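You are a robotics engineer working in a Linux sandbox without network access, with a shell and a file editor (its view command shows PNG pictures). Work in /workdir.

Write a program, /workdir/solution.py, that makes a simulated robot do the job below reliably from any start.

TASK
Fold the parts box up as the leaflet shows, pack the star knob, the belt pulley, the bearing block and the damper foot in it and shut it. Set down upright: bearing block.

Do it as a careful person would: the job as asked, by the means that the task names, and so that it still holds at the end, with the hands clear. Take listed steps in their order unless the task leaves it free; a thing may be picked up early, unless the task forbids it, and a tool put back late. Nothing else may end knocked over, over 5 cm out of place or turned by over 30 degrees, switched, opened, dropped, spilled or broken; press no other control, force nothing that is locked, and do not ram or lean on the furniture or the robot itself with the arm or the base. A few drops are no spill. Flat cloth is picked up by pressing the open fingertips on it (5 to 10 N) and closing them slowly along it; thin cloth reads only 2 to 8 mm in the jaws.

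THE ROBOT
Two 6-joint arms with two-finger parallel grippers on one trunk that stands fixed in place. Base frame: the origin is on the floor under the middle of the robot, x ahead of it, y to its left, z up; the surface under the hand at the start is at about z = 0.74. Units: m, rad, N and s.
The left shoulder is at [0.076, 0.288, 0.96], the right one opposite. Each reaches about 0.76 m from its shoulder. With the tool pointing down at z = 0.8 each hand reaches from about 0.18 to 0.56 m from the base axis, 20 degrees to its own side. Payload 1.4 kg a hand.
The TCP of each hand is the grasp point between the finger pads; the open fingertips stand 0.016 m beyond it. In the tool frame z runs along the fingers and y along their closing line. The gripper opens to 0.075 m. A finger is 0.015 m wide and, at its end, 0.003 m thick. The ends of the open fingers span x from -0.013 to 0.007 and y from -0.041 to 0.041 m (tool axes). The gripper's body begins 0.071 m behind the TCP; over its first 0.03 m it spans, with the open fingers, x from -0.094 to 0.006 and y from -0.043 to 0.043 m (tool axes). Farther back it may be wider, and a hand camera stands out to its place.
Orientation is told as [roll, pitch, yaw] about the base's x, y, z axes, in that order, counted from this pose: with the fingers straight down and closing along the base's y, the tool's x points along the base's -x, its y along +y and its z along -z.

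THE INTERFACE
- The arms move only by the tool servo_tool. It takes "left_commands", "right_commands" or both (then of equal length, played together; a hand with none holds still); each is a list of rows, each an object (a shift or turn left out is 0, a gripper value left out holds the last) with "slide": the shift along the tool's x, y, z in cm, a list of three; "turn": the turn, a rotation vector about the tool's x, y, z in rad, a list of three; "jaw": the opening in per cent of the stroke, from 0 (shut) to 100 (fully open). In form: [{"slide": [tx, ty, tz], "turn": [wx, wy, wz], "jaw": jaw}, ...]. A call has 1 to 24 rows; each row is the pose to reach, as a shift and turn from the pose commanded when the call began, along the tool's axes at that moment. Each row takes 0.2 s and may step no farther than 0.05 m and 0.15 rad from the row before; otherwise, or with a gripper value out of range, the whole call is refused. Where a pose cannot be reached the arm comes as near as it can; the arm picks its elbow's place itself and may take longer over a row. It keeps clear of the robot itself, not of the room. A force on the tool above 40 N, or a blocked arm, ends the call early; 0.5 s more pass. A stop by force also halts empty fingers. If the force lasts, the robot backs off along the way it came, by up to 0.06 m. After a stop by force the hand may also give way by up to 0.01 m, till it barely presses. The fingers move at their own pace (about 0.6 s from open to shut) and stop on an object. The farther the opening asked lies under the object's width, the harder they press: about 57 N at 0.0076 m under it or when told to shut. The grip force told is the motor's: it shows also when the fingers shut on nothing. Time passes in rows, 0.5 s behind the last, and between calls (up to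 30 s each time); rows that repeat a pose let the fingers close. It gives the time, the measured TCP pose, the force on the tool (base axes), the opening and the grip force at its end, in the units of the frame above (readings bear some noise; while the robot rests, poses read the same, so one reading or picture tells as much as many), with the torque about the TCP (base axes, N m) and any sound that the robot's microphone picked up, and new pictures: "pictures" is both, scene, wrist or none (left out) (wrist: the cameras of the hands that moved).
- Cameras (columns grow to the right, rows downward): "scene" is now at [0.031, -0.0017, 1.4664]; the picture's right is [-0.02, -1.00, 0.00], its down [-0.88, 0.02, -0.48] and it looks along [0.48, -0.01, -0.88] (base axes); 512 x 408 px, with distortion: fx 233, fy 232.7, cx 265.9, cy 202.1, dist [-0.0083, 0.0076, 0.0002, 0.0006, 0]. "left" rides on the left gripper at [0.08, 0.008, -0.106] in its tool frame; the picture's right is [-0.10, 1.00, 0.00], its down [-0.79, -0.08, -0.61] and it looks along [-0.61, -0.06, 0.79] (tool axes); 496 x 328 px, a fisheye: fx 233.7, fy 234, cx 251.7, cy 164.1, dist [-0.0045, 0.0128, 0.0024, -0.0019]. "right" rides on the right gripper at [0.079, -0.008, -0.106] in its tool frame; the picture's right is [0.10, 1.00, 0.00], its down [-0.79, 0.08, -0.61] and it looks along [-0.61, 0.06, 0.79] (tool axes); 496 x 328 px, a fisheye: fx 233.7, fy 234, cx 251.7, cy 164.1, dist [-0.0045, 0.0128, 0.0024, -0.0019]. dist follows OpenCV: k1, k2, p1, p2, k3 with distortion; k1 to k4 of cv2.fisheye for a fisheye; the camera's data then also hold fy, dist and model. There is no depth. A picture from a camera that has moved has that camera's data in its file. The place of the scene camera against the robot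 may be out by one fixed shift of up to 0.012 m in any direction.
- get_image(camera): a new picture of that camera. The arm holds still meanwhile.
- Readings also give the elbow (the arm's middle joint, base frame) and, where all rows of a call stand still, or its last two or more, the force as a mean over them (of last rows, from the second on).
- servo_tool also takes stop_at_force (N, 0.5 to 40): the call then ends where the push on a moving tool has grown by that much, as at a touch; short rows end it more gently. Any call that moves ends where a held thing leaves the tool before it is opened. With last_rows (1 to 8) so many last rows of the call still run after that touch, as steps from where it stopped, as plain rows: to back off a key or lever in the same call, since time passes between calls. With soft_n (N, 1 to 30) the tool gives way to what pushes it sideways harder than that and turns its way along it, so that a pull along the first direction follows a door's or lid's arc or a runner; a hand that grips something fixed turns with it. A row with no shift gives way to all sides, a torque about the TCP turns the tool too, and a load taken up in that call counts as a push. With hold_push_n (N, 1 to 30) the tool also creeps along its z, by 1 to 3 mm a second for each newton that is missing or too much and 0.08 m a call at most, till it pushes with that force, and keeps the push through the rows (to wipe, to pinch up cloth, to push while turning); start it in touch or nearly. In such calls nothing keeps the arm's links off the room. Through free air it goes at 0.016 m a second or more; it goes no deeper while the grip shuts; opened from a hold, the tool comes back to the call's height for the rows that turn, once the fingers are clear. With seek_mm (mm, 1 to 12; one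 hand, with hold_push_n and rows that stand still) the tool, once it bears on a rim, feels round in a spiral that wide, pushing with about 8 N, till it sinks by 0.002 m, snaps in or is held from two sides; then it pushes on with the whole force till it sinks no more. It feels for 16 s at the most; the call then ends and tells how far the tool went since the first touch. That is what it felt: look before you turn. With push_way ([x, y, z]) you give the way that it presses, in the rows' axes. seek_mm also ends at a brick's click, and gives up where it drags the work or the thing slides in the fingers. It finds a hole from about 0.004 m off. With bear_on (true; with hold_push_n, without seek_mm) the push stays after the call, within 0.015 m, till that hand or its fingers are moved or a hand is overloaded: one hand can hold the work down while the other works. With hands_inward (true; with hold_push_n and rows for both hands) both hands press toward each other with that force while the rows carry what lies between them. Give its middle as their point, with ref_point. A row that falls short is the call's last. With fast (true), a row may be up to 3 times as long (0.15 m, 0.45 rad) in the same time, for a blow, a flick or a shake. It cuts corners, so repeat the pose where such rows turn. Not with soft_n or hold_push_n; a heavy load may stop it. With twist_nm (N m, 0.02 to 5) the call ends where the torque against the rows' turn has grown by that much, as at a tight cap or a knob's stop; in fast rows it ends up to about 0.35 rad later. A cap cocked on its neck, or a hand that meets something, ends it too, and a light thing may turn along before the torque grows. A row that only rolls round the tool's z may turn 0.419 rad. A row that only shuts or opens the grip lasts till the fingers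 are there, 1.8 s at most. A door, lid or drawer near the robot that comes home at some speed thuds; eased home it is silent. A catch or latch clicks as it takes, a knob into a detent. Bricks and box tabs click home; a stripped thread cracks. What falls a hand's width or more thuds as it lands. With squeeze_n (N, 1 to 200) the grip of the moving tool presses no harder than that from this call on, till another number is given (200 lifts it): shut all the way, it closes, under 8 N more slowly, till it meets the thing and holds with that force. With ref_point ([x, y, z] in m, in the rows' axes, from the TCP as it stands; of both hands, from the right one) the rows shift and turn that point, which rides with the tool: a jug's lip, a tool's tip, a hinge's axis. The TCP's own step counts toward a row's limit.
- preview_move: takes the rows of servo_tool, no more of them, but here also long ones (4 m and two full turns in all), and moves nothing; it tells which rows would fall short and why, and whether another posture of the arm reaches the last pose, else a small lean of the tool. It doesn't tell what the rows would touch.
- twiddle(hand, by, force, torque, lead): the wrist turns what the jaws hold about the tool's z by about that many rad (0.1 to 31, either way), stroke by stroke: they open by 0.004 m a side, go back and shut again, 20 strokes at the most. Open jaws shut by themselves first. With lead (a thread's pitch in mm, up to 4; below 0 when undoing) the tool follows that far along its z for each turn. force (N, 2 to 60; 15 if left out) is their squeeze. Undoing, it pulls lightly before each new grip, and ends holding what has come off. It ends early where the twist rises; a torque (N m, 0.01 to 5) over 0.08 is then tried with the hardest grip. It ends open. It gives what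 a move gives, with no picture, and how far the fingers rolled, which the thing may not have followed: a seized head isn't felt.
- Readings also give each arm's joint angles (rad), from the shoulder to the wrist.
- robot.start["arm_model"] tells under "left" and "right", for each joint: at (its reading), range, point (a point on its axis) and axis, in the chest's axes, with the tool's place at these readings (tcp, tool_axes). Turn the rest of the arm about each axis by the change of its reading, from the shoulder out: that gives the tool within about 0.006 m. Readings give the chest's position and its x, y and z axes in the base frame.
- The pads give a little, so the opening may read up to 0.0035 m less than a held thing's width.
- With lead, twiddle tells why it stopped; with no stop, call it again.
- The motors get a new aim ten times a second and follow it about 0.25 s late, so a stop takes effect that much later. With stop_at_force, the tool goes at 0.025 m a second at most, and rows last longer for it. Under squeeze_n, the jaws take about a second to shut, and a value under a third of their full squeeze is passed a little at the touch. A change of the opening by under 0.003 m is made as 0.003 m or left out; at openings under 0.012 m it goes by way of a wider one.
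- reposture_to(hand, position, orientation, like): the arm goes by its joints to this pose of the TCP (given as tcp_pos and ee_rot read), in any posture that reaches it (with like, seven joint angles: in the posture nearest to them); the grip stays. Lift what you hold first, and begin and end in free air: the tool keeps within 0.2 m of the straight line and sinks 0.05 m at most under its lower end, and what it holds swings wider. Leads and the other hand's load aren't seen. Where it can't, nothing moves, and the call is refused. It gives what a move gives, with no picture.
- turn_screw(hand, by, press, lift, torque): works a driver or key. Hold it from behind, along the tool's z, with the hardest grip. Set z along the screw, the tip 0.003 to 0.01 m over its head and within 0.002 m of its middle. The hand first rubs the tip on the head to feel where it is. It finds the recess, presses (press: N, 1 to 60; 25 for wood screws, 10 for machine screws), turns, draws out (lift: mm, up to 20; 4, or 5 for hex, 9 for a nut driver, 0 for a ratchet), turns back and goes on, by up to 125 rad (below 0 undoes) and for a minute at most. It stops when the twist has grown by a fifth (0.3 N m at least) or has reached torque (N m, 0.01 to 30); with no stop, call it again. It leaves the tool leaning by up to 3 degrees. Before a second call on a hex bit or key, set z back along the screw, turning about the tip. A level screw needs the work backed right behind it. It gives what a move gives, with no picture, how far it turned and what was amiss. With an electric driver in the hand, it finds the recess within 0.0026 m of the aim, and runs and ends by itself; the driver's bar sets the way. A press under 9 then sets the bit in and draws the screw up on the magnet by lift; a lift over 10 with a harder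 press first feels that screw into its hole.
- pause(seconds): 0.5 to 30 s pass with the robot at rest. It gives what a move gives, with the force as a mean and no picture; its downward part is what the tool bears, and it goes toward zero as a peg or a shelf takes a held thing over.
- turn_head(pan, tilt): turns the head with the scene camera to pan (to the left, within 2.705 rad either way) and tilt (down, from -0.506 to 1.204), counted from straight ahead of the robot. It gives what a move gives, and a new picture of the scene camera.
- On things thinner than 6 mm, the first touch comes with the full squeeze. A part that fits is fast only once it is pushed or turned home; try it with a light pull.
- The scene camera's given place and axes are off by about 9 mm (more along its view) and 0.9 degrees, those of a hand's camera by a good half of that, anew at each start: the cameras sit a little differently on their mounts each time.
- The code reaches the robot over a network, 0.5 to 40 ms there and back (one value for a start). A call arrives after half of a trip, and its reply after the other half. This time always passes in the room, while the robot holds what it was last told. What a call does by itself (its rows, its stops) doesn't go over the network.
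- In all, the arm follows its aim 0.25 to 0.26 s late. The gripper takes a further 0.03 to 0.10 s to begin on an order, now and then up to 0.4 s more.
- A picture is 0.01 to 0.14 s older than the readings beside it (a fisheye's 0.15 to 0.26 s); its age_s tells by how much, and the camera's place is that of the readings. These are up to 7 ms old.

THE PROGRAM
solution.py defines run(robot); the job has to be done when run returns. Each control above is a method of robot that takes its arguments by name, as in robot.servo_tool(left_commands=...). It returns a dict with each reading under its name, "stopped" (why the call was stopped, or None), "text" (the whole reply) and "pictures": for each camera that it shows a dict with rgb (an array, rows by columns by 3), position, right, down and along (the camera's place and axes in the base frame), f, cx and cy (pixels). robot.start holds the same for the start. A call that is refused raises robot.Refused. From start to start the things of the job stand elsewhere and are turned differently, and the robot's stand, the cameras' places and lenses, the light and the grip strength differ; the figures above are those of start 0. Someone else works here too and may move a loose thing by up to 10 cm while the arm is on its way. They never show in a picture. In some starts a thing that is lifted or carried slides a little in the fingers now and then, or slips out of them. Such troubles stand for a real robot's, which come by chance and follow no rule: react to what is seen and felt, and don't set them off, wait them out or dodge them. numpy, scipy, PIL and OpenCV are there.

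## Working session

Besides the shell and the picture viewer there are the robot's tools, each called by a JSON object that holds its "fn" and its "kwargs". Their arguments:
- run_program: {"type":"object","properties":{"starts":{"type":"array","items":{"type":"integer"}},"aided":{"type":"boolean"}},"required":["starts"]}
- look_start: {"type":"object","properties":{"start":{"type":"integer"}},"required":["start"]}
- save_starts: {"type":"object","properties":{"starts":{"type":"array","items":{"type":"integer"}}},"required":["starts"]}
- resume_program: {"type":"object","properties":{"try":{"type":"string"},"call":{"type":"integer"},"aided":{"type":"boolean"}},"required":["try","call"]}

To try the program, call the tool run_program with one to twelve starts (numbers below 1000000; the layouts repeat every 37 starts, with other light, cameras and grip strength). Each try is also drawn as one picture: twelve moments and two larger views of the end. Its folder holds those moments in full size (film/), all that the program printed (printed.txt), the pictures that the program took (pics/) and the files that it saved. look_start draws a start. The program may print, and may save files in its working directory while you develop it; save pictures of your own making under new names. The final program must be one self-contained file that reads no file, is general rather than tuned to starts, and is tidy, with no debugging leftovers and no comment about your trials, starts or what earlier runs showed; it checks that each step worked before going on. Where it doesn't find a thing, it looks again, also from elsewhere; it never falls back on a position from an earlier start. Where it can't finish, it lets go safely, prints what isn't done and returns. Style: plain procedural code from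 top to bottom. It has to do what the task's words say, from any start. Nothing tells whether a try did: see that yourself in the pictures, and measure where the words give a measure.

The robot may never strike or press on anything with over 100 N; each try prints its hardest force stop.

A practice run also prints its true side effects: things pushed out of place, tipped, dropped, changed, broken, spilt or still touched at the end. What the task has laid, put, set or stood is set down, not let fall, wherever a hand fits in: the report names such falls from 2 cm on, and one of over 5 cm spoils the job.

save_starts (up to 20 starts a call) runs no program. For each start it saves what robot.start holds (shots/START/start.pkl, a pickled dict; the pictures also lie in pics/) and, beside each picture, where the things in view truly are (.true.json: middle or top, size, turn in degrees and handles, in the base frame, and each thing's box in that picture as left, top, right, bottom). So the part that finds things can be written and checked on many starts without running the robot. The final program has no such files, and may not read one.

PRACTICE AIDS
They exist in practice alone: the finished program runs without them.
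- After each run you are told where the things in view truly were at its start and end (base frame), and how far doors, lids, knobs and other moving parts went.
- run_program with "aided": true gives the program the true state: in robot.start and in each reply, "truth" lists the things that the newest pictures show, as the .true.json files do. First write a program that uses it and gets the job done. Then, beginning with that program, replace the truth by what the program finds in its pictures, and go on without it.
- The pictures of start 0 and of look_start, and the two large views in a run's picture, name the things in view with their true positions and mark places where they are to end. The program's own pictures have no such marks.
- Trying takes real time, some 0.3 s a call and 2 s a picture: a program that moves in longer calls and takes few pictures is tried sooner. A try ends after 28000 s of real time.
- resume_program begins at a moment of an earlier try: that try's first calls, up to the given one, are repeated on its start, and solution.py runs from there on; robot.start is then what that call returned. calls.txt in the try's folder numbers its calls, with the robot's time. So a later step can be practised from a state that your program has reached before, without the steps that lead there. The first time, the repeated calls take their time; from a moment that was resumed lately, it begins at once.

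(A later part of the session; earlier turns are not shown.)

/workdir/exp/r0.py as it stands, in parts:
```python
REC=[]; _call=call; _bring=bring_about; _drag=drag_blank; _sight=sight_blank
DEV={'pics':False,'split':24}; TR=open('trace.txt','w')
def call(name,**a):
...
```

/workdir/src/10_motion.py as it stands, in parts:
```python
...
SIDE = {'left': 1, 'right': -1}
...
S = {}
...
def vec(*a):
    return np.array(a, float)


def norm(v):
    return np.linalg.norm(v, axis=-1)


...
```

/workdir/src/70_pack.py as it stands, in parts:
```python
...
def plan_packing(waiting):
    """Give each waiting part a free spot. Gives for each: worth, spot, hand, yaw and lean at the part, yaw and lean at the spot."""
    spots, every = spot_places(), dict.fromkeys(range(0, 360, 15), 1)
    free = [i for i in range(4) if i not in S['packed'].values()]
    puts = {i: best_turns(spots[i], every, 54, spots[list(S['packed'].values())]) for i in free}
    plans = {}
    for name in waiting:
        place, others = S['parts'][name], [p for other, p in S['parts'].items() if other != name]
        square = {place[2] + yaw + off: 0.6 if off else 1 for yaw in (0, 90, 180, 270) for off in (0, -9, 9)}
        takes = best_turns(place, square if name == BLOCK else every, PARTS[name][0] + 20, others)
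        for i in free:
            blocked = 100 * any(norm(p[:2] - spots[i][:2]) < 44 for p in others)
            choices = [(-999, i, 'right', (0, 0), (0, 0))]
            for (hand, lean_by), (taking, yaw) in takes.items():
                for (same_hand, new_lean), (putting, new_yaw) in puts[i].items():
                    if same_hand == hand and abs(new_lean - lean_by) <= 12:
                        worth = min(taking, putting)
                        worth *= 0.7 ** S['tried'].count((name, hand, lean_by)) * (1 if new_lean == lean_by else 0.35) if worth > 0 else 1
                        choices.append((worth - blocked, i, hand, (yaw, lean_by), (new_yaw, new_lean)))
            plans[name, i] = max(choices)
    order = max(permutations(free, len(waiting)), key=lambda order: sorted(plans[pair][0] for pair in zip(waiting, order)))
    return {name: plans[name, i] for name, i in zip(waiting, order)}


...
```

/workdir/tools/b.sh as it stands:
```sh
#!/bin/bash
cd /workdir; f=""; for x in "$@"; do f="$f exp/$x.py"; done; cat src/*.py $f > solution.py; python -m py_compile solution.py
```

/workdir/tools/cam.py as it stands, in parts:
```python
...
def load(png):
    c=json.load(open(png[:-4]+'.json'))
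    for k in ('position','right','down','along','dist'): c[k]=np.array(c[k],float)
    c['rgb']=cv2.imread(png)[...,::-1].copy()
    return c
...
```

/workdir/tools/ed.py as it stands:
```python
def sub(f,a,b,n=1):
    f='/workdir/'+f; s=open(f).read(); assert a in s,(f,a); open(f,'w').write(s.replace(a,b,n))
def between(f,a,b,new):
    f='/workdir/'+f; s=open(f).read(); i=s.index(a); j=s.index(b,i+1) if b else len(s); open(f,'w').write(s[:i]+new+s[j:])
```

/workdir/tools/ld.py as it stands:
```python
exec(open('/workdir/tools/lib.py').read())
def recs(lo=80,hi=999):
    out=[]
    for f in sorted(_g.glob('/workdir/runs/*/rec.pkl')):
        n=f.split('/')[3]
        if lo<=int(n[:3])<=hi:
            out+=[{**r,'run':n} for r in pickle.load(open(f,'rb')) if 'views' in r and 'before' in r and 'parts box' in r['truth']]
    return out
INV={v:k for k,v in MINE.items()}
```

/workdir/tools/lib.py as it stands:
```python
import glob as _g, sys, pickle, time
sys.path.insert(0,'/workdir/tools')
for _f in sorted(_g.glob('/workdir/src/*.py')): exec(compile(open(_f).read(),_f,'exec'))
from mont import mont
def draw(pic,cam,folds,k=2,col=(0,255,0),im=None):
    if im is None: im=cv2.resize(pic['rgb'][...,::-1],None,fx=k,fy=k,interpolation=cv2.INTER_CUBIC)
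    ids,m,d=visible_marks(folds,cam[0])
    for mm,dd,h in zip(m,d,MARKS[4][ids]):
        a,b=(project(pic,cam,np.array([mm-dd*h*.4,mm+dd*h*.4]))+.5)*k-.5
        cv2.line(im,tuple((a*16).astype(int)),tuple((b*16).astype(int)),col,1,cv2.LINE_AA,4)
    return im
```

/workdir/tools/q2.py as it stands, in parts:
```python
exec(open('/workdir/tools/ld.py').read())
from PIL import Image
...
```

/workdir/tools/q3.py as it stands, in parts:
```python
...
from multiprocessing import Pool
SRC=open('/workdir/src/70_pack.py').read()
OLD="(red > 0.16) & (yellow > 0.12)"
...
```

View /workdir/v/q1.png

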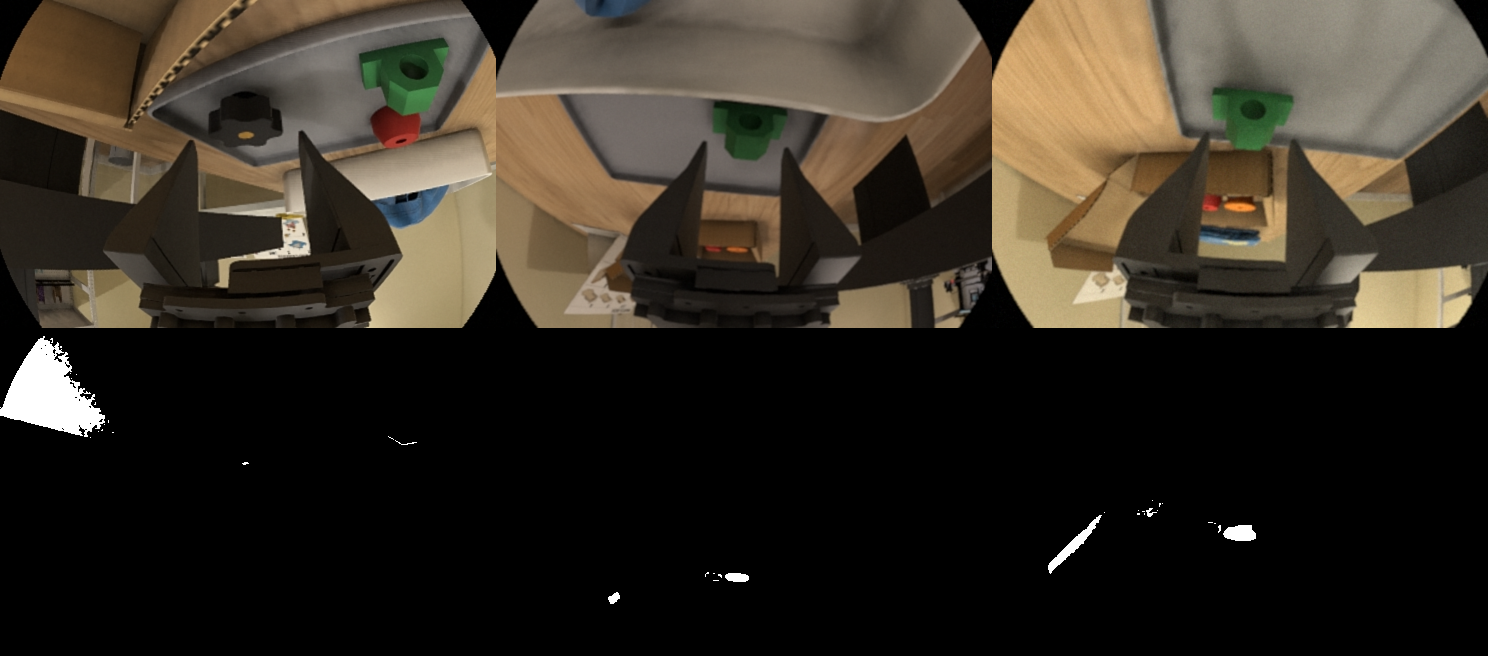

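```bash
cd /workdir && cat > tools/q5.py <<'E'
exec(open('/workdir/tools/ld.py').read())
rows=[]
for f in sorted(_g.glob('/workdir/runs/*/trace.txt')):
    n=f.split('/')[3]
    if int(n[:3])<118: continue
    try: R=pickle.load(open(f.replace('trace.txt','rec.pkl'),'rb'))
    except: continue
    tr={(r['calls'],r['name']):r['truth'] for r in R if r['tag']=='part'}
    L=[l for l in open(f) if ' see ' in l or ' plan ' in l]
    for i,l in enumerate(L):
        m=re.match(r"(\d+) plan (\w+ \w+) \[(.*?)\] \[\('(.*?)', '(\w+)', (-?\d+)",l)
        if m and m[2]==m[4] and i+1<len(L):
            def see(l):
                k=re.match(r"(\d+) see (\w+ \w+) ([\d.]+) \[(.*?)\]",l); return k and (int(k[1]),float(k[3]),vec(*k[4].split()))
            a,b,c=see(L[i-2]),see(L[i-1]),see(L[i+1])
            if a and b and c and tr.get((a[0],m[2])):
                t=tr[a[0],m[2]]['centre']
                rows.append((m[5],round(t[0]*1000),round(t[1]*1000),int(m[6]),round(norm(b[2]-a[2]),1),b[1],n,m[2][:4]))
for h in SIDE:
    r=sorted([x for x in rows if x[0]==h],key=lambda x:x[2]); print(h,len(r))
    for lo,hi in ((-400,-200),(-200,-150),(-150,-100),(-100,-50),(-50,300)):
        x=[y for y in r if lo<=y[2]<hi]
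        if x: print(lo,hi,len(x),'drift',np.percentile([y[4] for y in x],[50,90,100]).round(1),'overlap',np.percentile([y[5] for y in x],[0,10,50]).round(2).tolist())
    print([x for x in r if x[4]>4])
E
python tools/q5.py
```

```text
left 83
-200 -150 4 drift [3.2 5.5 6.2] overlap [0.77, 0.8, 0.93]
-150 -100 7 drift [2.5 4.6 6. ] overlap [0.62, 0.73, 0.89]
-100 -50 29 drift [1.6 3.8 7.3] overlap [0.82, 0.85, 0.95]
-50 300 43 drift [ 1.3  4.6 22.5] overlap [0.53, 0.91, 0.96]
[('left', 350, -187, 36, np.float64(6.2), 0.77, '130_start138', 'damp'), ('left', 479, -104, 36, np.float64(6.0), 0.8, '129_start122', 'damp'), ('left', 493, -79, 36, np.float64(6.5), 0.84, '122_start102', 'damp'), ('left', 326, -58, 36, np.float64(4.3), 0.86, '130_start133', 'damp'), ('left', 511, -51, 36, np.float64(7.3), 1.0, '118_start104', 'star'), ('left', 499, -45, 36, np.float64(4.9), 0.53, '129_start121', 'star'), ('left', 439, 0, 0, np.float64(6.5), 0.58, '130_start131', 'damp'), ('left', 370, 276, 36, np.float64(14.4), 0.99, '130_start137', 'belt'), ('left', 370, 276, 36, np.float64(22.5), 0.96, '130_start137', 'belt'), ('left', 370, 276, 36, np.float64(16.4), 0.95, '130_start137', 'belt')]
right 93
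-400 -200 17 drift [0.9 2.  2.5] overlap [0.65, 0.88, 0.95]
-200 -150 31 drift [1.  2.  3.7] overlap [0.69, 0.93, 0.96]
-150 -100 28 drift [1.2 1.8 3. ] overlap [0.18, 0.95, 0.97]
-100 -50 12 drift [1.2 2.4 2.8] overlap [0.68, 0.88, 0.94]
-50 300 5 drift [  2.1  77.7 127.1] overlap [0.12, 0.43, 0.94]
[('right', 400, 67, 36, np.float64(127.1), 0.12, '119_start89', 'star')]
```

```bash
cd /workdir && cat > /tmp/e.py <<'E'
exec(open('/workdir/tools/ed.py').read())
sub('src/70_pack.py','''                        worth = min(taking, putting)
                        worth *= 0.7 ** S['tried'].count((name, hand, lean_by)) * (1 if new_lean == lean_by else 0.35) if worth > 0 else 1
''','''                        worth, doubts = min(taking, putting), S['tried'].count((name, hand, lean_by)) + (SIDE[hand] * place[1] < -130)
                        worth *= 0.7 ** doubts * (1 if new_lean == lean_by else 0.35) if worth > 0 else 1
''')
E
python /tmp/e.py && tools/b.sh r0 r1
```

```text
(no output)
```

{"fn": "run_program", "kwargs": {"starts": [141,142,143,144,145,146,147,148,149,150], "aided": true}}

```text
start 141: the program ran to its end; ended at 879 s after 380 calls; force stops 0; side effects: none; picture: runs/131_start141/film.png
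truly, at the start (base frame, m): parts box middle [0.445, 0.286, 0.741], turned -89.0 degrees; star knob middle [0.511, -0.051, 0.756], turned 70.0 degrees; parts box inside top [0.447, 0.286, 0.743], turned -89.0 degrees; belt pulley middle [0.535, 0.017, 0.755], turned 70.0 degrees; bearing block middle [0.419, -0.017, 0.758], turned 160.0 degrees; damper foot middle [0.443, 0.05, 0.756], turned 70.0 degrees; parts box inner wall middle [0.303, 0.283, 0.741], turned to 0.0 degrees (shut 90.0, open 0.0); parts box wall top middle [0.327, 0.284, 0.741], turned to -0.0 degrees (shut 90.0, open 0.0); parts box front wall middle [0.352, 0.284, 0.741], turned to -0.0 degrees (shut 90.0, open 0.0); parts box right front ear middle [0.352, 0.176, 0.741], turned to -0.0 degrees (shut 90.0, open 0.0); blue t-shirt middle [0.438, -0.249, 0.777], its own corners (two of the hem, then the upper outer ends) [[0.414, -0.278, 0.745], [0.425, -0.219, 0.745], [0.408, -0.16, 0.745], [0.484, -0.295, 0.745]], the middle of its top edge [0.452, -0.222, 0.804], 19% lying open; parts box left front ear middle [0.348, 0.392, 0.741], turned to -0.0 degrees (shut 90.0, open 0.0); shirt basket middle [0.43, -0.24, 0.77], turned -90.0 degrees; parts box right side middle [0.447, 0.178, 0.741], turned to 0.0 degrees (shut 90.0, open 0.0); parts box left side middle [0.443, 0.394, 0.741], turned to 0.0 degrees (shut 90.0, open 0.0); parts box back wall middle [0.539, 0.287, 0.741], turned to -0.0 degrees (shut 90.0, open 0.0)
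truly, at the end (base frame, m): parts box inside top [0.39, 0.199, 0.743], turned -87.0 degrees; parts box left side middle [0.384, 0.286, 0.763], turned to 89.9 degrees (shut 90.0, open 0.0); parts box left lid wing middle [0.387, 0.282, 0.765], turned to 87.5 degrees (shut 90.0, open 0.0); parts box wall top middle [0.32, 0.196, 0.785], turned to 89.1 degrees (shut 90.0, open 0.0); parts box front wall middle [0.317, 0.196, 0.763], turned to 89.3 degrees (shut 90.0, open 0.0); folded blue t-shirt middle [0.405, 0.695, 0.771], turned -89.0 degrees; parts box lid middle [0.393, 0.199, 0.781], turned to 92.3 degrees (shut 90.0, open 0.0); blue t-shirt middle [0.438, -0.249, 0.777], its own corners (two of the hem, then the upper outer ends) [[0.414, -0.278, 0.745], [0.425, -0.219, 0.745], [0.408, -0.16, 0.745], [0.484, -0.295, 0.745]], the middle of its top edge [0.452, -0.222, 0.804], 19% lying open; folded blue t-shirt middle [0.415, 0.7, 0.75], turned -91.0 degrees; shirt basket middle [0.43, -0.24, 0.77], turned -90.0 degrees; parts box back wall middle [0.46, 0.203, 0.763], turned to 90.5 degrees (shut 90.0, open 0.0); parts box right side middle [0.393, 0.113, 0.763], turned to 89.6 degrees (shut 90.0, open 0.0)
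truly, parts that move: parts box inner wall turns from 90 (shut) to 0 (open) degrees: 0 at the start, 0 to 105.8 on the way, 89.9 at the end; parts box wall top turns from 90 (shut) to 0 (open) degrees: -0 at the start, -0 to 97.8 on the way, 89.1 at the end; parts box front wall turns from 90 (shut) to 0 (open) degrees: -0 at the start, -0 to 90.8 on the way, 89.3 at the end; parts box right front ear turns from 90 (shut) to 0 (open) degrees: -0 at the start, -28.2 to 146.7 on the way, 89.5 at the end; parts box left front ear turns from 90 (shut) to 0 (open) degrees: -0 at the start, -32.7 to 141.7 on the way, 89.5 at the end; parts box right side turns from 90 (shut) to 0 (open) degrees: 0 at the start, 0 to 146.7 on the way, 89.6 at the end; parts box left side turns from 90 (shut) to 0 (open) degrees: 0 at the start, 0 to 147.7 on the way, 89.9 at the end; parts box back wall turns from 90 (shut) to 0 (open) degrees: -0 at the start, -0.8 to 90.6 on the way, 90.5 at the end
drag [13  0 -2]; miss r 6; miss r 7; err [-7.2  4.8  1. ] edge 204 taken 99
58:; 69:RS14; 80:RS18 LS12; 90:LS87 LBE-15 LFE-15; 100:RS86 RBE-13 RFE-13; 111:RS78 RFE86; 122:LS78 LFE83; 137:RS86 LS87 FW20; 158:LFE90 FW89 IW88 WT91; 173:LBE87; 188:RBE84(90); 235:LS92 BW38 LW59 RW61 FL67; 261:bel l28 [ 3 -5] ; 285:bea l0 [-3 -4] ; 308:sta l36 [ -6 -12] ; 331:dam l12 [-2 -4] ; 335:; 347:; 379:RBE90 BW90 LID92 LW88 RW88(93) FL88; The box is folded, packed and shut.

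start 142: the program ran to its end; ended at 905 s after 397 calls; force stops 0; side effects: none; picture: runs/131_start142/film.png
truly, at the start (base frame, m): parts box middle [0.378, 0.031, 0.741], turned -76.0 degrees; star knob middle [0.294, -0.174, 0.756], turned -76.0 degrees; parts box inside top [0.38, 0.032, 0.743], turned -76.0 degrees; belt pulley middle [0.312, -0.244, 0.755], turned -76.0 degrees; bearing block middle [0.39, -0.15, 0.758], turned 14.0 degrees; damper foot middle [0.407, -0.22, 0.756], turned -76.0 degrees; parts box front wall middle [0.288, 0.009, 0.741], turned to -0.0 degrees (shut 90.0, open 0.0); parts box wall top middle [0.264, 0.003, 0.741], turned to -0.0 degrees (shut 90.0, open 0.0); parts box inner wall middle [0.24, -0.003, 0.741], turned to 0.0 degrees (shut 90.0, open 0.0); parts box left front ear middle [0.26, 0.113, 0.741], turned to -0.0 degrees (shut 90.0, open 0.0); parts box right front ear middle [0.312, -0.096, 0.741], turned to -0.0 degrees (shut 90.0, open 0.0); parts box left side middle [0.352, 0.136, 0.741], turned to 0.0 degrees (shut 90.0, open 0.0); parts box right side middle [0.404, -0.074, 0.741], turned to 0.0 degrees (shut 90.0, open 0.0); order tray middle [0.352, -0.197, 0.747], turned -76.0 degrees; parts box back wall middle [0.469, 0.054, 0.741], turned to -0.0 degrees (shut 90.0, open 0.0); parts box left back ear middle [0.442, 0.158, 0.741], turned to 0.0 degrees (shut 90.0, open 0.0)
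truly, at the end (base frame, m): parts box middle [0.376, 0.071, 0.741], turned -87.0 degrees; star knob middle [0.354, 0.03, 0.755], turned 21.0 degrees; folded blue t-shirt middle [0.305, 0.495, 0.771], turned -89.0 degrees; blue t-shirt middle [0.338, -0.449, 0.777], its own corners (two of the hem, then the upper outer ends) [[0.314, -0.478, 0.745], [0.325, -0.419, 0.745], [0.308, -0.36, 0.745], [0.384, -0.495, 0.745]], the middle of its top edge [0.352, -0.422, 0.804], 19% lying open; folded blue t-shirt middle [0.315, 0.499, 0.75], turned -91.0 degrees; shirt basket middle [0.33, -0.44, 0.77], turned -90.0 degrees; order tray middle [0.352, -0.197, 0.747], turned -76.0 degrees; parts box left lid wing middle [0.372, 0.154, 0.773], turned to 87.6 degrees (shut 90.0, open 0.0); parts box left side middle [0.371, 0.157, 0.763], turned to 90.3 degrees (shut 90.0, open 0.0); box leaflet middle [0.595, 0.452, 0.873], turned -90.0 degrees; parts box lid flap middle [0.299, 0.067, 0.785], turned to 30.8 degrees (shut 90.0, open 0.0); parts box wall top middle [0.307, 0.067, 0.785], turned to 88.6 degrees (shut 90.0, open 0.0)
truly, parts that move: parts box front wall turns from 90 (shut) to 0 (open) degrees: -0 at the start, -0 to 90.7 on the way, 89.3 at the end; parts box wall top turns from 90 (shut) to 0 (open) degrees: -0 at the start, -0 to 97.8 on the way, 88.6 at the end; parts box inner wall turns from 90 (shut) to 0 (open) degrees: 0 at the start, 0 to 108.3 on the way, 90.4 at the end; parts box left front ear turns from 90 (shut) to 0 (open) degrees: -0 at the start, -26.7 to 145.4 on the way, 89.6 at the end; parts box right front ear turns from 90 (shut) to 0 (open) degrees: -0 at the start, -36.6 to 148.6 on the way, 89.6 at the end; parts box left side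 turns from 90 (shut) to 0 (open) degrees: 0 at the start, 0 to 145.6 on the way, 90.3 at the end; parts box right side turns from 90 (shut) to 0 (open) degrees: 0 at the start, 0 to 148.6 on the way, 90.6 at the end; parts box back wall turns from 90 (shut) to 0 (open) degrees: -0 at the start, -0.8 to 90.6 on the way, 90.3 at the end
drag [-5 -9  1]; drag [ -8 -10   1]; miss l 5; err [4.  3.6 0.5] edge 197 taken -105
66:; 77:RS13; 88:LS12; 98:LS85 LBE-11 LFE-11; 108:RS87 RBE-16 RFE-16; 119:RS79 RFE87; 130:LS77 LFE85; 145:RS87 LS86 FW22; 166:FW89 IW88 WT91; 181:LBE88; 196:RBE85 LS90; 243:BW37 LW60 RW63 FL63; 265:bel r12 [ 1 -3] ; 288:bea r36 [-2  0] ; 308:sta r0 [-3  2] ; 328:dam r28 [-1  1] ; 332:LFE90; 344:; 376:RBE90 BW95 LID86(80) LW88(101) RW88(100) FL31(36); shut lid: a wing or the flap lies outside the box
384:LW88(99) RW88(99) FL31(40); shut lid: a wing or the flap lies outside the box
392:RW88(99) FL31(40); Stopped, as shut lid did not come about. Not done: shutting.

start 143: the program ran to its end; ended at 839 s after 364 calls; force stops 0; side effects: none; picture: runs/131_start143/film.png
truly, at the start (base frame, m): parts box middle [0.428, 0.115, 0.741], turned -88.0 degrees; star knob middle [0.292, -0.097, 0.756], turned -109.0 degrees; parts box inside top [0.43, 0.115, 0.743], turned -88.0 degrees; belt pulley middle [0.269, -0.165, 0.755], turned -109.0 degrees; bearing block middle [0.385, -0.128, 0.758], turned -19.0 degrees; damper foot middle [0.362, -0.197, 0.756], turned -109.0 degrees; parts box wall top middle [0.31, 0.112, 0.741], turned to -0.0 degrees (shut 90.0, open 0.0); parts box front wall middle [0.335, 0.112, 0.741], turned to -0.0 degrees (shut 90.0, open 0.0); parts box inner wall middle [0.285, 0.111, 0.741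], turned to 0.0 degrees (shut 90.0, open 0.0); parts box right front ear middle [0.336, 0.004, 0.741], turned to -0.0 degrees (shut 90.0, open 0.0); parts box right side middle [0.431, 0.007, 0.741], turned to 0.0 degrees (shut 90.0, open 0.0); parts box left front ear middle [0.33, 0.22, 0.741], turned to -0.0 degrees (shut 90.0, open 0.0); order tray middle [0.328, -0.147, 0.747], turned -109.0 degrees; parts box left side middle [0.425, 0.223, 0.741], turned to 0.0 degrees (shut 90.0, open 0.0); parts box back wall middle [0.521, 0.117, 0.741], turned to -0.0 degrees (shut 90.0, open 0.0); parts box right back ear middle [0.523, 0.01, 0.741], turned to 0.0 degrees (shut 90.0, open 0.0)
truly, at the end (base frame, m): parts box inside top [0.388, 0.079, 0.743], turned -87.0 degrees; blue t-shirt middle [0.388, -0.399, 0.777], its own corners (two of the hem, then the upper outer ends) [[0.364, -0.428, 0.745], [0.375, -0.369, 0.745], [0.358, -0.31, 0.745], [0.434, -0.445, 0.745]], the middle of its top edge [0.402, -0.372, 0.804], 19% lying open; folded blue t-shirt middle [0.355, 0.545, 0.771], turned -89.0 degrees; shirt basket middle [0.38, -0.39, 0.77], turned -90.0 degrees; folded blue t-shirt middle [0.365, 0.55, 0.75], turned -91.0 degrees; order tray middle [0.327, -0.147, 0.747], turned -109.0 degrees; parts box left side middle [0.381, 0.165, 0.763], turned to 90.7 degrees (shut 90.0, open 0.0); parts box left lid wing middle [0.384, 0.161, 0.765], turned to 87.6 degrees (shut 90.0, open 0.0); parts box wall top middle [0.318, 0.074, 0.785], turned to 89.7 degrees (shut 90.0, open 0.0)
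truly, parts that move: parts box wall top turns from 90 (shut) to 0 (open) degrees: -0 at the start, -0 to 97.4 on the way, 89.7 at the end; parts box front wall turns from 90 (shut) to 0 (open) degrees: -0 at the start, -0 to 90.7 on the way, 89.3 at the end; parts box inner wall turns from 90 (shut) to 0 (open) degrees: 0 at the start, 0 to 109 on the way, 89.3 at the end; parts box right front ear turns from 90 (shut) to 0 (open) degrees: -0 at the start, -30.5 to 148.8 on the way, 89.5 at the end; parts box right side turns from 90 (shut) to 0 (open) degrees: 0 at the start, 0 to 147.2 on the way, 89.7 at the end; parts box left front ear turns from 90 (shut) to 0 (open) degrees: -0 at the start, -28.9 to 146.6 on the way, 89.6 at the end; parts box left side turns from 90 (shut) to 0 (open) degrees: 0 at the start, 0 to 146.8 on the way, 90.7 at the end; parts box back wall turns from 90 (shut) to 0 (open) degrees: -0 at the start, -0.8 to 90.6 on the way, 90.3 at the end
err [-1.9 -7.7 -1.6] edge 184 taken -57
54:; 65:RS13; 76:LS12; 86:LS86 LBE-13 LFE-13; 96:RS86 RBE-14 RFE-14; 107:RS78 RFE87; 118:LS78 LFE86; 133:RS86 LS86 FW21; 151:FW89 IW88 WT91; 166:LBE90; 181:RBE88; 228:LS92 BW38 LW61 RW61 FL64; 250:bel r-20 [ 4 -1] ; 273:sta l36 [ 2 -9] ; 294:bea r12 [0 0] ; 315:dam r12 [ 3 -1] ; 319:; 331:; 363:BW90 LID92 LW88 RW88(93) FL88; The box is folded, packed and shut.

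start 144: the program ran to its end; ended at 877 s after 384 calls; force stops 0; side effects: none; picture: runs/131_start144/film.png
truly, at the start (base frame, m): parts box middle [0.462, 0.176, 0.741], turned -115.0 degrees; star knob middle [0.487, -0.077, 0.756], turned -94.0 degrees; parts box inside top [0.463, 0.175, 0.743], turned -115.0 degrees; belt pulley middle [0.482, -0.148, 0.755], turned -94.0 degrees; bearing block middle [0.585, -0.084, 0.758], turned -4.0 degrees; damper foot middle [0.579, -0.156, 0.756], turned -94.0 degrees; parts box right front ear middle [0.33, 0.119, 0.741], turned to -0.0 degrees (shut 90.0, open 0.0); parts box right side middle [0.416, 0.078, 0.741], turned to 0.0 degrees (shut 90.0, open 0.0); parts box wall top middle [0.355, 0.226, 0.741], turned to -0.0 degrees (shut 90.0, open 0.0); parts box front wall middle [0.377, 0.215, 0.741], turned to -0.0 degrees (shut 90.0, open 0.0); parts box inner wall middle [0.333, 0.236, 0.741], turned to 0.0 degrees (shut 90.0, open 0.0); parts box right back ear middle [0.5, 0.039, 0.741], turned to 0.0 degrees (shut 90.0, open 0.0); parts box left front ear middle [0.421, 0.314, 0.741], turned to -0.0 degrees (shut 90.0, open 0.0); parts box back wall middle [0.546, 0.136, 0.741], turned to -0.0 degrees (shut 90.0, open 0.0); parts box left side middle [0.508, 0.274, 0.741], turned to 0.0 degrees (shut 90.0, open 0.0); blue t-shirt middle [0.488, -0.349, 0.777], its own corners (two of the hem, then the upper outer ends) [[0.464, -0.378, 0.745], [0.475, -0.319, 0.745], [0.458, -0.26, 0.745], [0.534, -0.395, 0.745]], the middle of its top edge [0.502, -0.322, 0.804], 19% lying open
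truly, at the end (base frame, m): parts box inside top [0.387, 0.071, 0.743], turned -87.0 degrees; folded blue t-shirt middle [0.455, 0.595, 0.771], turned -89.0 degrees; folded blue t-shirt middle [0.465, 0.599, 0.75], turned -91.0 degrees; blue t-shirt middle [0.488, -0.349, 0.777], its own corners (two of the hem, then the upper outer ends) [[0.464, -0.378, 0.745], [0.475, -0.319, 0.745], [0.458, -0.26, 0.745], [0.534, -0.395, 0.745]], the middle of its top edge [0.502, -0.322, 0.804], 19% lying open; shirt basket middle [0.48, -0.34, 0.77], turned -90.0 degrees; parts box left side middle [0.381, 0.157, 0.763], turned to 90.2 degrees (shut 90.0, open 0.0); parts box left lid wing middle [0.384, 0.153, 0.765], turned to 87.5 degrees (shut 90.0, open 0.0); parts box wall top middle [0.317, 0.067, 0.785], turned to 89.3 degrees (shut 90.0, open 0.0)
truly, parts that move: parts box right front ear turns from 90 (shut) to 0 (open) degrees: -0 at the start, -28.2 to 148.8 on the way, 89.6 at the end; parts box right side turns from 90 (shut) to 0 (open) degrees: 0 at the start, 0 to 146.7 on the way, 90.5 at the end; parts box wall top turns from 90 (shut) to 0 (open) degrees: -0 at the start, -0 to 97.5 on the way, 89.3 at the end; parts box front wall turns from 90 (shut) to 0 (open) degrees: -0 at the start, -0 to 90.7 on the way, 89.3 at the end; parts box inner wall turns from 90 (shut) to 0 (open) degrees: 0 at the start, 0 to 108.3 on the way, 89.8 at the end; parts box right back ear turns from 90 (shut) to 0 (open) degrees: 0 at the start, -28.1 to 150 on the way, 89.6 at the end; parts box left front ear turns from 90 (shut) to 0 (open) degrees: -0 at the start, -29.4 to 144.5 on the way, 89.5 at the end; parts box back wall turns from 90 (shut) to 0 (open) degrees: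 -0 at the start, -0.8 to 90.6 on the way, 90.1 at the end
drag [13 14 -3]; drag [3 0 1]; err [-3.6  0.7 -0.2] edge 254 taken -42
69:; 80:RS13; 91:LS12; 101:LS86 LBE-13 LFE-13; 111:RS86 RBE-12 RFE-12; 122:RS77 RFE87; 133:LS77 LFE85; 148:RS86 LS86 FW21; 169:LFE90 FW89 IW88 WT91; 184:LBE85; 199:RBE88; 246:LS92 BW39 LW62 RW60 FL68; 269:bel r-12 [2 0] ; 292:bea r36 [-2  2] ; 304:glance0.35; 312:sta r12 [-1  0] ; 335:dam r28 [-1  0] ; 339:; 351:; 383:BW90 LID93 LW88 RW88 FL87; The box is folded, packed and shut.

start 145: the program ran to its end; ended at 901 s after 392 calls; force stops 0; side effects: none; picture: runs/131_start145/film.png
truly, at the start (base frame, m): parts box middle [0.36, 0.185, 0.741], turned -105.0 degrees; star knob middle [0.361, -0.165, 0.756], turned 83.0 degrees; parts box inside top [0.361, 0.185, 0.743], turned -105.0 degrees; belt pulley middle [0.37, -0.094, 0.755], turned 83.0 degrees; bearing block middle [0.264, -0.153, 0.758], turned 173.0 degrees; damper foot middle [0.273, -0.081, 0.756], turned 83.0 degrees; order tray middle [0.316, -0.123, 0.747], turned 83.0 degrees; parts box right side middle [0.331, 0.081, 0.741], turned to 0.0 degrees (shut 90.0, open 0.0); parts box right front ear middle [0.239, 0.106, 0.741], turned to -0.0 degrees (shut 90.0, open 0.0); parts box front wall middle [0.27, 0.21, 0.741], turned to -0.0 degrees (shut 90.0, open 0.0); parts box wall top middle [0.246, 0.216, 0.741], turned to -0.0 degrees (shut 90.0, open 0.0); parts box inner wall middle [0.222, 0.223, 0.741], turned to 0.0 degrees (shut 90.0, open 0.0); parts box right back ear middle [0.421, 0.057, 0.741], turned to 0.0 degrees (shut 90.0, open 0.0); parts box back wall middle [0.45, 0.161, 0.741], turned to -0.0 degrees (shut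 90.0, open 0.0); parts box left side middle [0.388, 0.29, 0.741], turned to 0.0 degrees (shut 90.0, open 0.0); parts box left front ear middle [0.296, 0.315, 0.741], turned to -0.0 degrees (shut 90.0, open 0.0)
truly, at the end (base frame, m): parts box inside top [0.385, 0.077, 0.743], turned -87.0 degrees; folded blue t-shirt middle [0.355, 0.595, 0.771], turned -89.0 degrees; blue t-shirt middle [0.388, -0.349, 0.777], its own corners (two of the hem, then the upper outer ends) [[0.364, -0.378, 0.745], [0.375, -0.319, 0.745], [0.358, -0.26, 0.745], [0.434, -0.395, 0.745]], the middle of its top edge [0.402, -0.322, 0.804], 19% lying open; shirt basket middle [0.38, -0.34, 0.77], turned -90.0 degrees; folded blue t-shirt middle [0.365, 0.6, 0.75], turned -91.0 degrees; parts box left side middle [0.38, 0.163, 0.763], turned to 90.1 degrees (shut 90.0, open 0.0); parts box left lid wing middle [0.383, 0.16, 0.766], turned to 87.5 degrees (shut 90.0, open 0.0); order tray middle [0.316, -0.123, 0.747], turned 83.0 degrees; parts box wall top middle [0.315, 0.074, 0.785], turned to 89.3 degrees (shut 90.0, open 0.0)
truly, parts that move: parts box right side turns from 90 (shut) to 0 (open) degrees: 0 at the start, 0 to 146.4 on the way, 90 at the end; parts box right front ear turns from 90 (shut) to 0 (open) degrees: -0 at the start, -27.9 to 149.8 on the way, 89.5 at the end; parts box front wall turns from 90 (shut) to 0 (open) degrees: -0 at the start, -0 to 90.7 on the way, 89.3 at the end; parts box wall top turns from 90 (shut) to 0 (open) degrees: -0 at the start, -0 to 97.3 on the way, 89.3 at the end; parts box inner wall turns from 90 (shut) to 0 (open) degrees: 0 at the start, 0 to 109.1 on the way, 89.7 at the end; parts box right back ear turns from 90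 (shut) to 0 (open) degrees: 0 at the start, -27.9 to 145.6 on the way, 89.8 at the end; parts box back wall turns from 90 (shut) to 0 (open) degrees: -0 at the start, -0.9 to 90.6 on the way, 90.4 at the end; parts box left side turns from 90 (shut) to 0 (open) degrees: 0 at the start, 0 to 148.7 on the way, 90.1 at the end
miss r 0; miss r 1; drag [-5 12 -1]; err [-3.9 -4.6 -0.5] edge 187 taken -45
65:; 76:RS14; 87:LS12; 97:LS87 LBE-16 LFE-16; 107:RS86 RBE-12 RFE-12; 118:RS78 RFE88; 129:LS80 LFE84; 144:RS86 LS87 FW22; 162:LFE90 FW89 IW88 WT91; 177:LBE89; 192:RBE85(90); 239:BW38 LW60 RW61 FL66; 261:bel r28 [-1  0] ; packing: the bearing block has moved
278:; 300:dam r12 [ 2 -1] ; 323:bea r0 [0 0] ; 343:sta r28 [0 0] ; 347:; 359:LID5; 391:RBE93 BW90 LID92 LW88 RW88 FL88; The box is folded, packed and shut.

start 146: the program ran to its end; ended at 1047 s after 442 calls; force stops 0; side effects: none; picture: runs/131_start146/film.png
truly, at the start (base frame, m): parts box middle [0.421, 0.138, 0.741], turned 5.0 degrees; star knob middle [0.275, -0.201, 0.756], turned 7.0 degrees; parts box inside top [0.42, 0.14, 0.743], turned 5.0 degrees; belt pulley middle [0.346, -0.192, 0.755], turned 7.0 degrees; bearing block middle [0.262, -0.104, 0.758], turned 97.0 degrees; damper foot middle [0.334, -0.095, 0.756], turned 7.0 degrees; parts box left side middle [0.313, 0.129, 0.741], turned to 0.0 degrees (shut 90.0, open 0.0); order tray middle [0.304, -0.147, 0.747], turned 7.0 degrees; parts box left front ear middle [0.321, 0.034, 0.741], turned to -0.0 degrees (shut 90.0, open 0.0); parts box left back ear middle [0.305, 0.221, 0.741], turned to 0.0 degrees (shut 90.0, open 0.0); parts box front wall middle [0.429, 0.046, 0.741], turned to -0.0 degrees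 (shut 90.0, open 0.0); parts box wall top middle [0.431, 0.021, 0.741], turned to -0.0 degrees (shut 90.0, open 0.0); parts box back wall middle [0.412, 0.231, 0.741], turned to -0.0 degrees (shut 90.0, open 0.0); blue t-shirt middle [0.388, -0.399, 0.777], its own corners (two of the hem, then the upper outer ends) [[0.364, -0.428, 0.745], [0.375, -0.369, 0.745], [0.358, -0.31, 0.745], [0.434, -0.445, 0.745]], the middle of its top edge [0.402, -0.372, 0.804], 19% lying open; parts box inner wall middle [0.433, -0.004, 0.741], turned to 0.0 degrees (shut 90.0, open 0.0); shirt basket middle [0.38, -0.39, 0.77], turned -90.0 degrees
truly, at the end (base frame, m): parts box inside top [0.385, 0.075, 0.743], turned -85.0 degrees; folded blue t-shirt middle [0.355, 0.545, 0.771], turned -89.0 degrees; blue t-shirt middle [0.388, -0.399, 0.777], its own corners (two of the hem, then the upper outer ends) [[0.364, -0.428, 0.745], [0.375, -0.369, 0.745], [0.358, -0.31, 0.745], [0.434, -0.445, 0.745]], the middle of its top edge [0.402, -0.372, 0.804], 19% lying open; folded blue t-shirt middle [0.365, 0.549, 0.75], turned -91.0 degrees; shirt basket middle [0.38, -0.39, 0.77], turned -90.0 degrees; order tray middle [0.306, -0.155, 0.747], turned 8.0 degrees; parts box left side middle [0.376, 0.161, 0.763], turned to 90.4 degrees (shut 90.0, open 0.0); parts box left lid wing middle [0.379, 0.157, 0.765], turned to 87.6 degrees (shut 90.0, open 0.0); parts box wall top middle [0.315, 0.069, 0.785], turned to 89.8 degrees (shut 90.0, open 0.0)
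truly, parts that move: parts box left side turns from 90 (shut) to 0 (open) degrees: 0 at the start, 0 to 145.2 on the way, 90.4 at the end; parts box left front ear turns from 90 (shut) to 0 (open) degrees: -0 at the start, -25.8 to 147 on the way, 89.6 at the end; parts box left back ear turns from 90 (shut) to 0 (open) degrees: 0 at the start, -25.8 to 150.5 on the way, 89.7 at the end; parts box front wall turns from 90 (shut) to 0 (open) degrees: -0 at the start, -0 to 90.8 on the way, 89.3 at the end; parts box wall top turns from 90 (shut) to 0 (open) degrees: -0 at the start, -0.1 to 97.3 on the way, 89.8 at the end; parts box back wall turns from 90 (shut) to 0 (open) degrees: -0 at the start, -0.8 to 90.6 on the way, 90.3 at the end; parts box inner wall turns from 90 (shut) to 0 (open) degrees: 0 at the start, 0 to 103.6 on the way, 89.2 at the end; parts box left lid wing turns from 90 (shut) to 0 (open) degrees: 0 at the start, 0 to 112.5 on the way, 87.6 at the end
drag [25 -6  9]; miss l 0; miss l 1; miss l 2; miss l 3; drag [-60 -15  16]; drag [-26 -12  11]; drag [-6 -2  3]; err [-1.1 -4.1 -0.4] edge 191 taken -51
104:; 115:RS13; 126:LS12; 136:LS85 LBE-11 LFE-11; 146:RS85 RBE-10 RFE-10; 157:RS76 RFE90; 168:LS76 LFE86; 183:RS85(78) LS86 FW19; 204:FW89 IW88 WT91; 219:LBE88; 234:RS90 RBE85 LS90; 281:BW39 LW62 RW59 FL63; 306:sta r-20 [2 0] ; 330:dam l36 [ 1 -5] ; 353:bea l12 [ 0 -1] ; packing: the belt pulley has moved
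371:; 385:glance0.38; 393:bel r12 [1 2] ; 397:; 409:; 441:RBE90 BW90 LID93 LW88(93) RW88 FL88; The box is folded, packed and shut.

start 147: the program ran to its end; ended at 918 s after 392 calls; force stops 0; side effects: none; picture: runs/131_start147/film.png
truly, at the start (base frame, m): parts box middle [0.451, 0.141, 0.741], turned -108.0 degrees; star knob middle [0.336, -0.122, 0.756], turned -81.0 degrees; parts box inside top [0.452, 0.141, 0.743], turned -108.0 degrees; belt pulley middle [0.347, -0.193, 0.755], turned -81.0 degrees; bearing block middle [0.433, -0.106, 0.758], turned 9.0 degrees; damper foot middle [0.444, -0.177, 0.756], turned -81.0 degrees; parts box right front ear middle [0.327, 0.067, 0.741], turned to -0.0 degrees (shut 90.0, open 0.0); parts box wall top middle [0.338, 0.177, 0.741], turned to -0.0 degrees (shut 90.0, open 0.0); parts box inner wall middle [0.315, 0.184, 0.741], turned to 0.0 degrees (shut 90.0, open 0.0); parts box front wall middle [0.362, 0.169, 0.741], turned to -0.0 degrees (shut 90.0, open 0.0); order tray middle [0.391, -0.149, 0.747], turned -81.0 degrees; parts box right side middle [0.418, 0.038, 0.741], turned to 0.0 degrees (shut 90.0, open 0.0); parts box left front ear middle [0.392, 0.273, 0.741], turned to -0.0 degrees (shut 90.0, open 0.0); parts box left side middle [0.483, 0.244, 0.741], turned to 0.0 degrees (shut 90.0, open 0.0); parts box right back ear middle [0.506, 0.01, 0.741], turned to 0.0 degrees (shut 90.0, open 0.0); parts box back wall middle [0.539, 0.113, 0.741], turned to -0.0 degrees (shut 90.0, open 0.0)
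truly, at the end (base frame, m): parts box inside top [0.39, 0.084, 0.743], turned -87.0 degrees; folded blue t-shirt middle [0.455, 0.545, 0.771], turned -89.0 degrees; blue t-shirt middle [0.488, -0.399, 0.777], its own corners (two of the hem, then the upper outer ends) [[0.464, -0.428, 0.745], [0.475, -0.369, 0.745], [0.458, -0.31, 0.745], [0.534, -0.445, 0.745]], the middle of its top edge [0.502, -0.372, 0.804], 19% lying open; shirt basket middle [0.48, -0.39, 0.77], turned -90.0 degrees; folded blue t-shirt middle [0.465, 0.549, 0.75], turned -91.0 degrees; parts box left side middle [0.384, 0.17, 0.763], turned to 90.5 degrees (shut 90.0, open 0.0); parts box left lid wing middle [0.387, 0.166, 0.765], turned to 87.6 degrees (shut 90.0, open 0.0); order tray middle [0.391, -0.149, 0.747], turned -81.0 degrees; parts box wall top middle [0.32, 0.08, 0.785], turned to 88.6 degrees (shut 90.0, open 0.0)
truly, parts that move: parts box right front ear turns from 90 (shut) to 0 (open) degrees: -0 at the start, -24.5 to 149.4 on the way, 89.5 at the end; parts box wall top turns from 90 (shut) to 0 (open) degrees: -0 at the start, -0 to 90.8 on the way, 88.6 at the end; parts box inner wall turns from 90 (shut) to 0 (open) degrees: 0 at the start, 0 to 108.6 on the way, 90.4 at the end; parts box front wall turns from 90 (shut) to 0 (open) degrees: -0 at the start, -0 to 90.8 on the way, 89.3 at the end; parts box right side turns from 90 (shut) to 0 (open) degrees: 0 at the start, 0 to 144.8 on the way, 89.8 at the end; parts box left front ear turns from 90 (shut) to 0 (open) degrees: -0 at the start, -27.9 to 146.9 on the way, 89.6 at the end; parts box left side turns from 90 (shut) to 0 (open) degrees: 0 at the start, 0 to 146.6 on the way, 90.5 at the end; parts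 box right back ear turns from 90 (shut) to 0 (open) degrees: 0 at the start, -24.5 to 144.5 on the way, 89.5 at the end
drag [15 13 -1]; err [-10.2  -8.1  -1.1] edge 254 taken -72
61:; 72:RS13; 83:LS11; 93:LS86 LBE-13 LFE-13; 103:RS85 RBE-10 RFE-10; 114:RS76 RFE88; 125:LS77 LFE86; 140:RS85 LS86 FW22; 161:FW89 IW88 WT91; 176:RS90 LBE89; 191:RBE85; 238:LS91 BW38 LW60 RW62 FL66; 261:dam r-20 [3 1] ; 286:bea l36 [0 1] ; 310:bel r0 [2 2] ; 343:sta l36 [ 1 -3] ; 347:; 359:; 391:RBE90(95) BW95 LID93(87) LW88 RW88(95) FL87; The box is folded, packed and shut.

start 148: the program ran to its end; ended at 857 s after 370 calls; force stops 0; side effects: none; picture: runs/131_start148/film.png
truly, at the start (base frame, m): parts box middle [0.47, 0.082, 0.741], turned -119.0 degrees; star knob middle [0.35, -0.131, 0.756], turned -101.0 degrees; parts box inside top [0.471, 0.082, 0.743], turned -119.0 degrees; belt pulley middle [0.336, -0.201, 0.755], turned -101.0 degrees; bearing block middle [0.446, -0.15, 0.758], turned -11.0 degrees; damper foot middle [0.432, -0.22, 0.756], turned -101.0 degrees; parts box right front ear middle [0.334, 0.035, 0.741], turned to -0.0 degrees (shut 90.0, open 0.0); order tray middle [0.392, -0.176, 0.747], turned -101.0 degrees; parts box inner wall middle [0.346, 0.153, 0.741], turned to 0.0 degrees (shut 90.0, open 0.0); parts box wall top middle [0.367, 0.14, 0.741], turned to -0.0 degrees (shut 90.0, open 0.0); parts box right side middle [0.417, -0.012, 0.741], turned to 0.0 degrees (shut 90.0, open 0.0); parts box front wall middle [0.389, 0.128, 0.741], turned to -0.0 degrees (shut 90.0, open 0.0); parts box right back ear middle [0.498, -0.057, 0.741], turned to 0.0 degrees (shut 90.0, open 0.0); parts box left front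 ear middle [0.44, 0.223, 0.741], turned to -0.0 degrees (shut 90.0, open 0.0); parts box back wall middle [0.551, 0.037, 0.741], turned to -0.0 degrees (shut 90.0, open 0.0); blue t-shirt middle [0.488, -0.449, 0.777], its own corners (two of the hem, then the upper outer ends) [[0.464, -0.478, 0.745], [0.475, -0.419, 0.745], [0.458, -0.36, 0.745], [0.534, -0.495, 0.745]], the middle of its top edge [0.502, -0.422, 0.804], 19% lying open
truly, at the end (base frame, m): parts box inside top [0.388, 0.077, 0.743], turned -86.0 degrees; folded blue t-shirt middle [0.455, 0.495, 0.771], turned -89.0 degrees; blue t-shirt middle [0.488, -0.449, 0.777], its own corners (two of the hem, then the upper outer ends) [[0.464, -0.478, 0.745], [0.475, -0.419, 0.745], [0.458, -0.36, 0.745], [0.534, -0.495, 0.745]], the middle of its top edge [0.502, -0.422, 0.804], 19% lying open; shirt basket middle [0.48, -0.44, 0.77], turned -90.0 degrees; folded blue t-shirt middle [0.465, 0.499, 0.75], turned -91.0 degrees; parts box left side middle [0.379, 0.163, 0.763], turned to 90.1 degrees (shut 90.0, open 0.0); order tray middle [0.392, -0.176, 0.747], turned -101.0 degrees; parts box left lid wing middle [0.383, 0.159, 0.765], turned to 87.5 degrees (shut 90.0, open 0.0); parts box wall top middle [0.317, 0.071, 0.785], turned to 88.5 degrees (shut 90.0, open 0.0)
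truly, parts that move: parts box right front ear turns from 90 (shut) to 0 (open) degrees: -0 at the start, -28.7 to 150.5 on the way, 89.5 at the end; parts box inner wall turns from 90 (shut) to 0 (open) degrees: 0 at the start, 0 to 108.7 on the way, 90.6 at the end; parts box wall top turns from 90 (shut) to 0 (open) degrees: -0 at the start, -0 to 97.8 on the way, 88.5 at the end; parts box right side turns from 90 (shut) to 0 (open) degrees: 0 at the start, 0 to 146.8 on the way, 89.4 at the end; parts box front wall turns from 90 (shut) to 0 (open) degrees: -0 at the start, -0 to 90.7 on the way, 89.3 at the end; parts box right back ear turns from 90 (shut) to 0 (open) degrees: 0 at the start, -28.6 to 140 on the way, 89.6 at the end; parts box left front ear turns from 90 (shut) to 0 (open) degrees: -0 at the start, -38.1 to 143.2 on the way, 89.5 at the end; parts box back wall turns from 90 (shut) to 0 (open) degrees: -0 at the start, -0.9 to 90.6 on the way, 90.1 at the end
drag [10  6 -2]; err [-4.8 -1.4 -0.7] edge 257 taken -93
62:; 73:RS14; 84:LS11; 94:LS87 LBE-17 LFE-17; 104:RS86 RBE-13 RFE-13; 115:RS78 RFE88; 126:LS79 LFE84; 141:RS86 LS88 FW21; 159:LFE90 FW89 IW89 WT90; 174:LBE86; 189:RBE82; 236:BW34 LID8 LW57 RW62 FL64; 258:bel r12 [ 3 -4] ; 278:dam r36 [3 3] ; 298:sta r0 [1 1] ; 321:bea r36 [0 0] ; 325:; 337:; 369:RBE90 BW94 LID93 LW88 RW87 FL88; The box is folded, packed and shut.

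start 149: the program ran to its end; ended at 992 s after 424 calls; force stops 0; side effects: none; picture: runs/131_start149/film.png
truly, at the start (base frame, m): parts box middle [0.495, 0.146, 0.741], turned 1.0 degrees; star knob middle [0.308, -0.128, 0.756], turned -88.0 degrees; parts box inside top [0.495, 0.148, 0.743], turned 1.0 degrees; belt pulley middle [0.31, -0.2, 0.755], turned -88.0 degrees; bearing block middle [0.405, -0.124, 0.758], turned 2.0 degrees; damper foot middle [0.408, -0.196, 0.756], turned -88.0 degrees; parts box left side middle [0.387, 0.144, 0.741], turned to 0.0 degrees (shut 90.0, open 0.0); parts box left front ear middle [0.389, 0.049, 0.741], turned to -0.0 degrees (shut 90.0, open 0.0); parts box left back ear middle [0.386, 0.237, 0.741], turned to 0.0 degrees (shut 90.0, open 0.0); order tray middle [0.359, -0.162, 0.747], turned -88.0 degrees; parts box front wall middle [0.497, 0.053, 0.741], turned to -0.0 degrees (shut 90.0, open 0.0); blue t-shirt middle [0.438, -0.399, 0.777], its own corners (two of the hem, then the upper outer ends) [[0.414, -0.428, 0.745], [0.425, -0.369, 0.745], [0.408, -0.31, 0.745], [0.484, -0.445, 0.745]], the middle of its top edge [0.452, -0.372, 0.804], 19% lying open; parts box wall top middle [0.497, 0.028, 0.741], turned to -0.0 degrees (shut 90.0, open 0.0); shirt basket middle [0.43, -0.39, 0.77], turned -90.0 degrees; parts box inner wall middle [0.498, 0.003, 0.741], turned to 0.0 degrees (shut 90.0, open 0.0); parts box back wall middle [0.494, 0.239, 0.741], turned to -0.0 degrees (shut 90.0, open 0.0)
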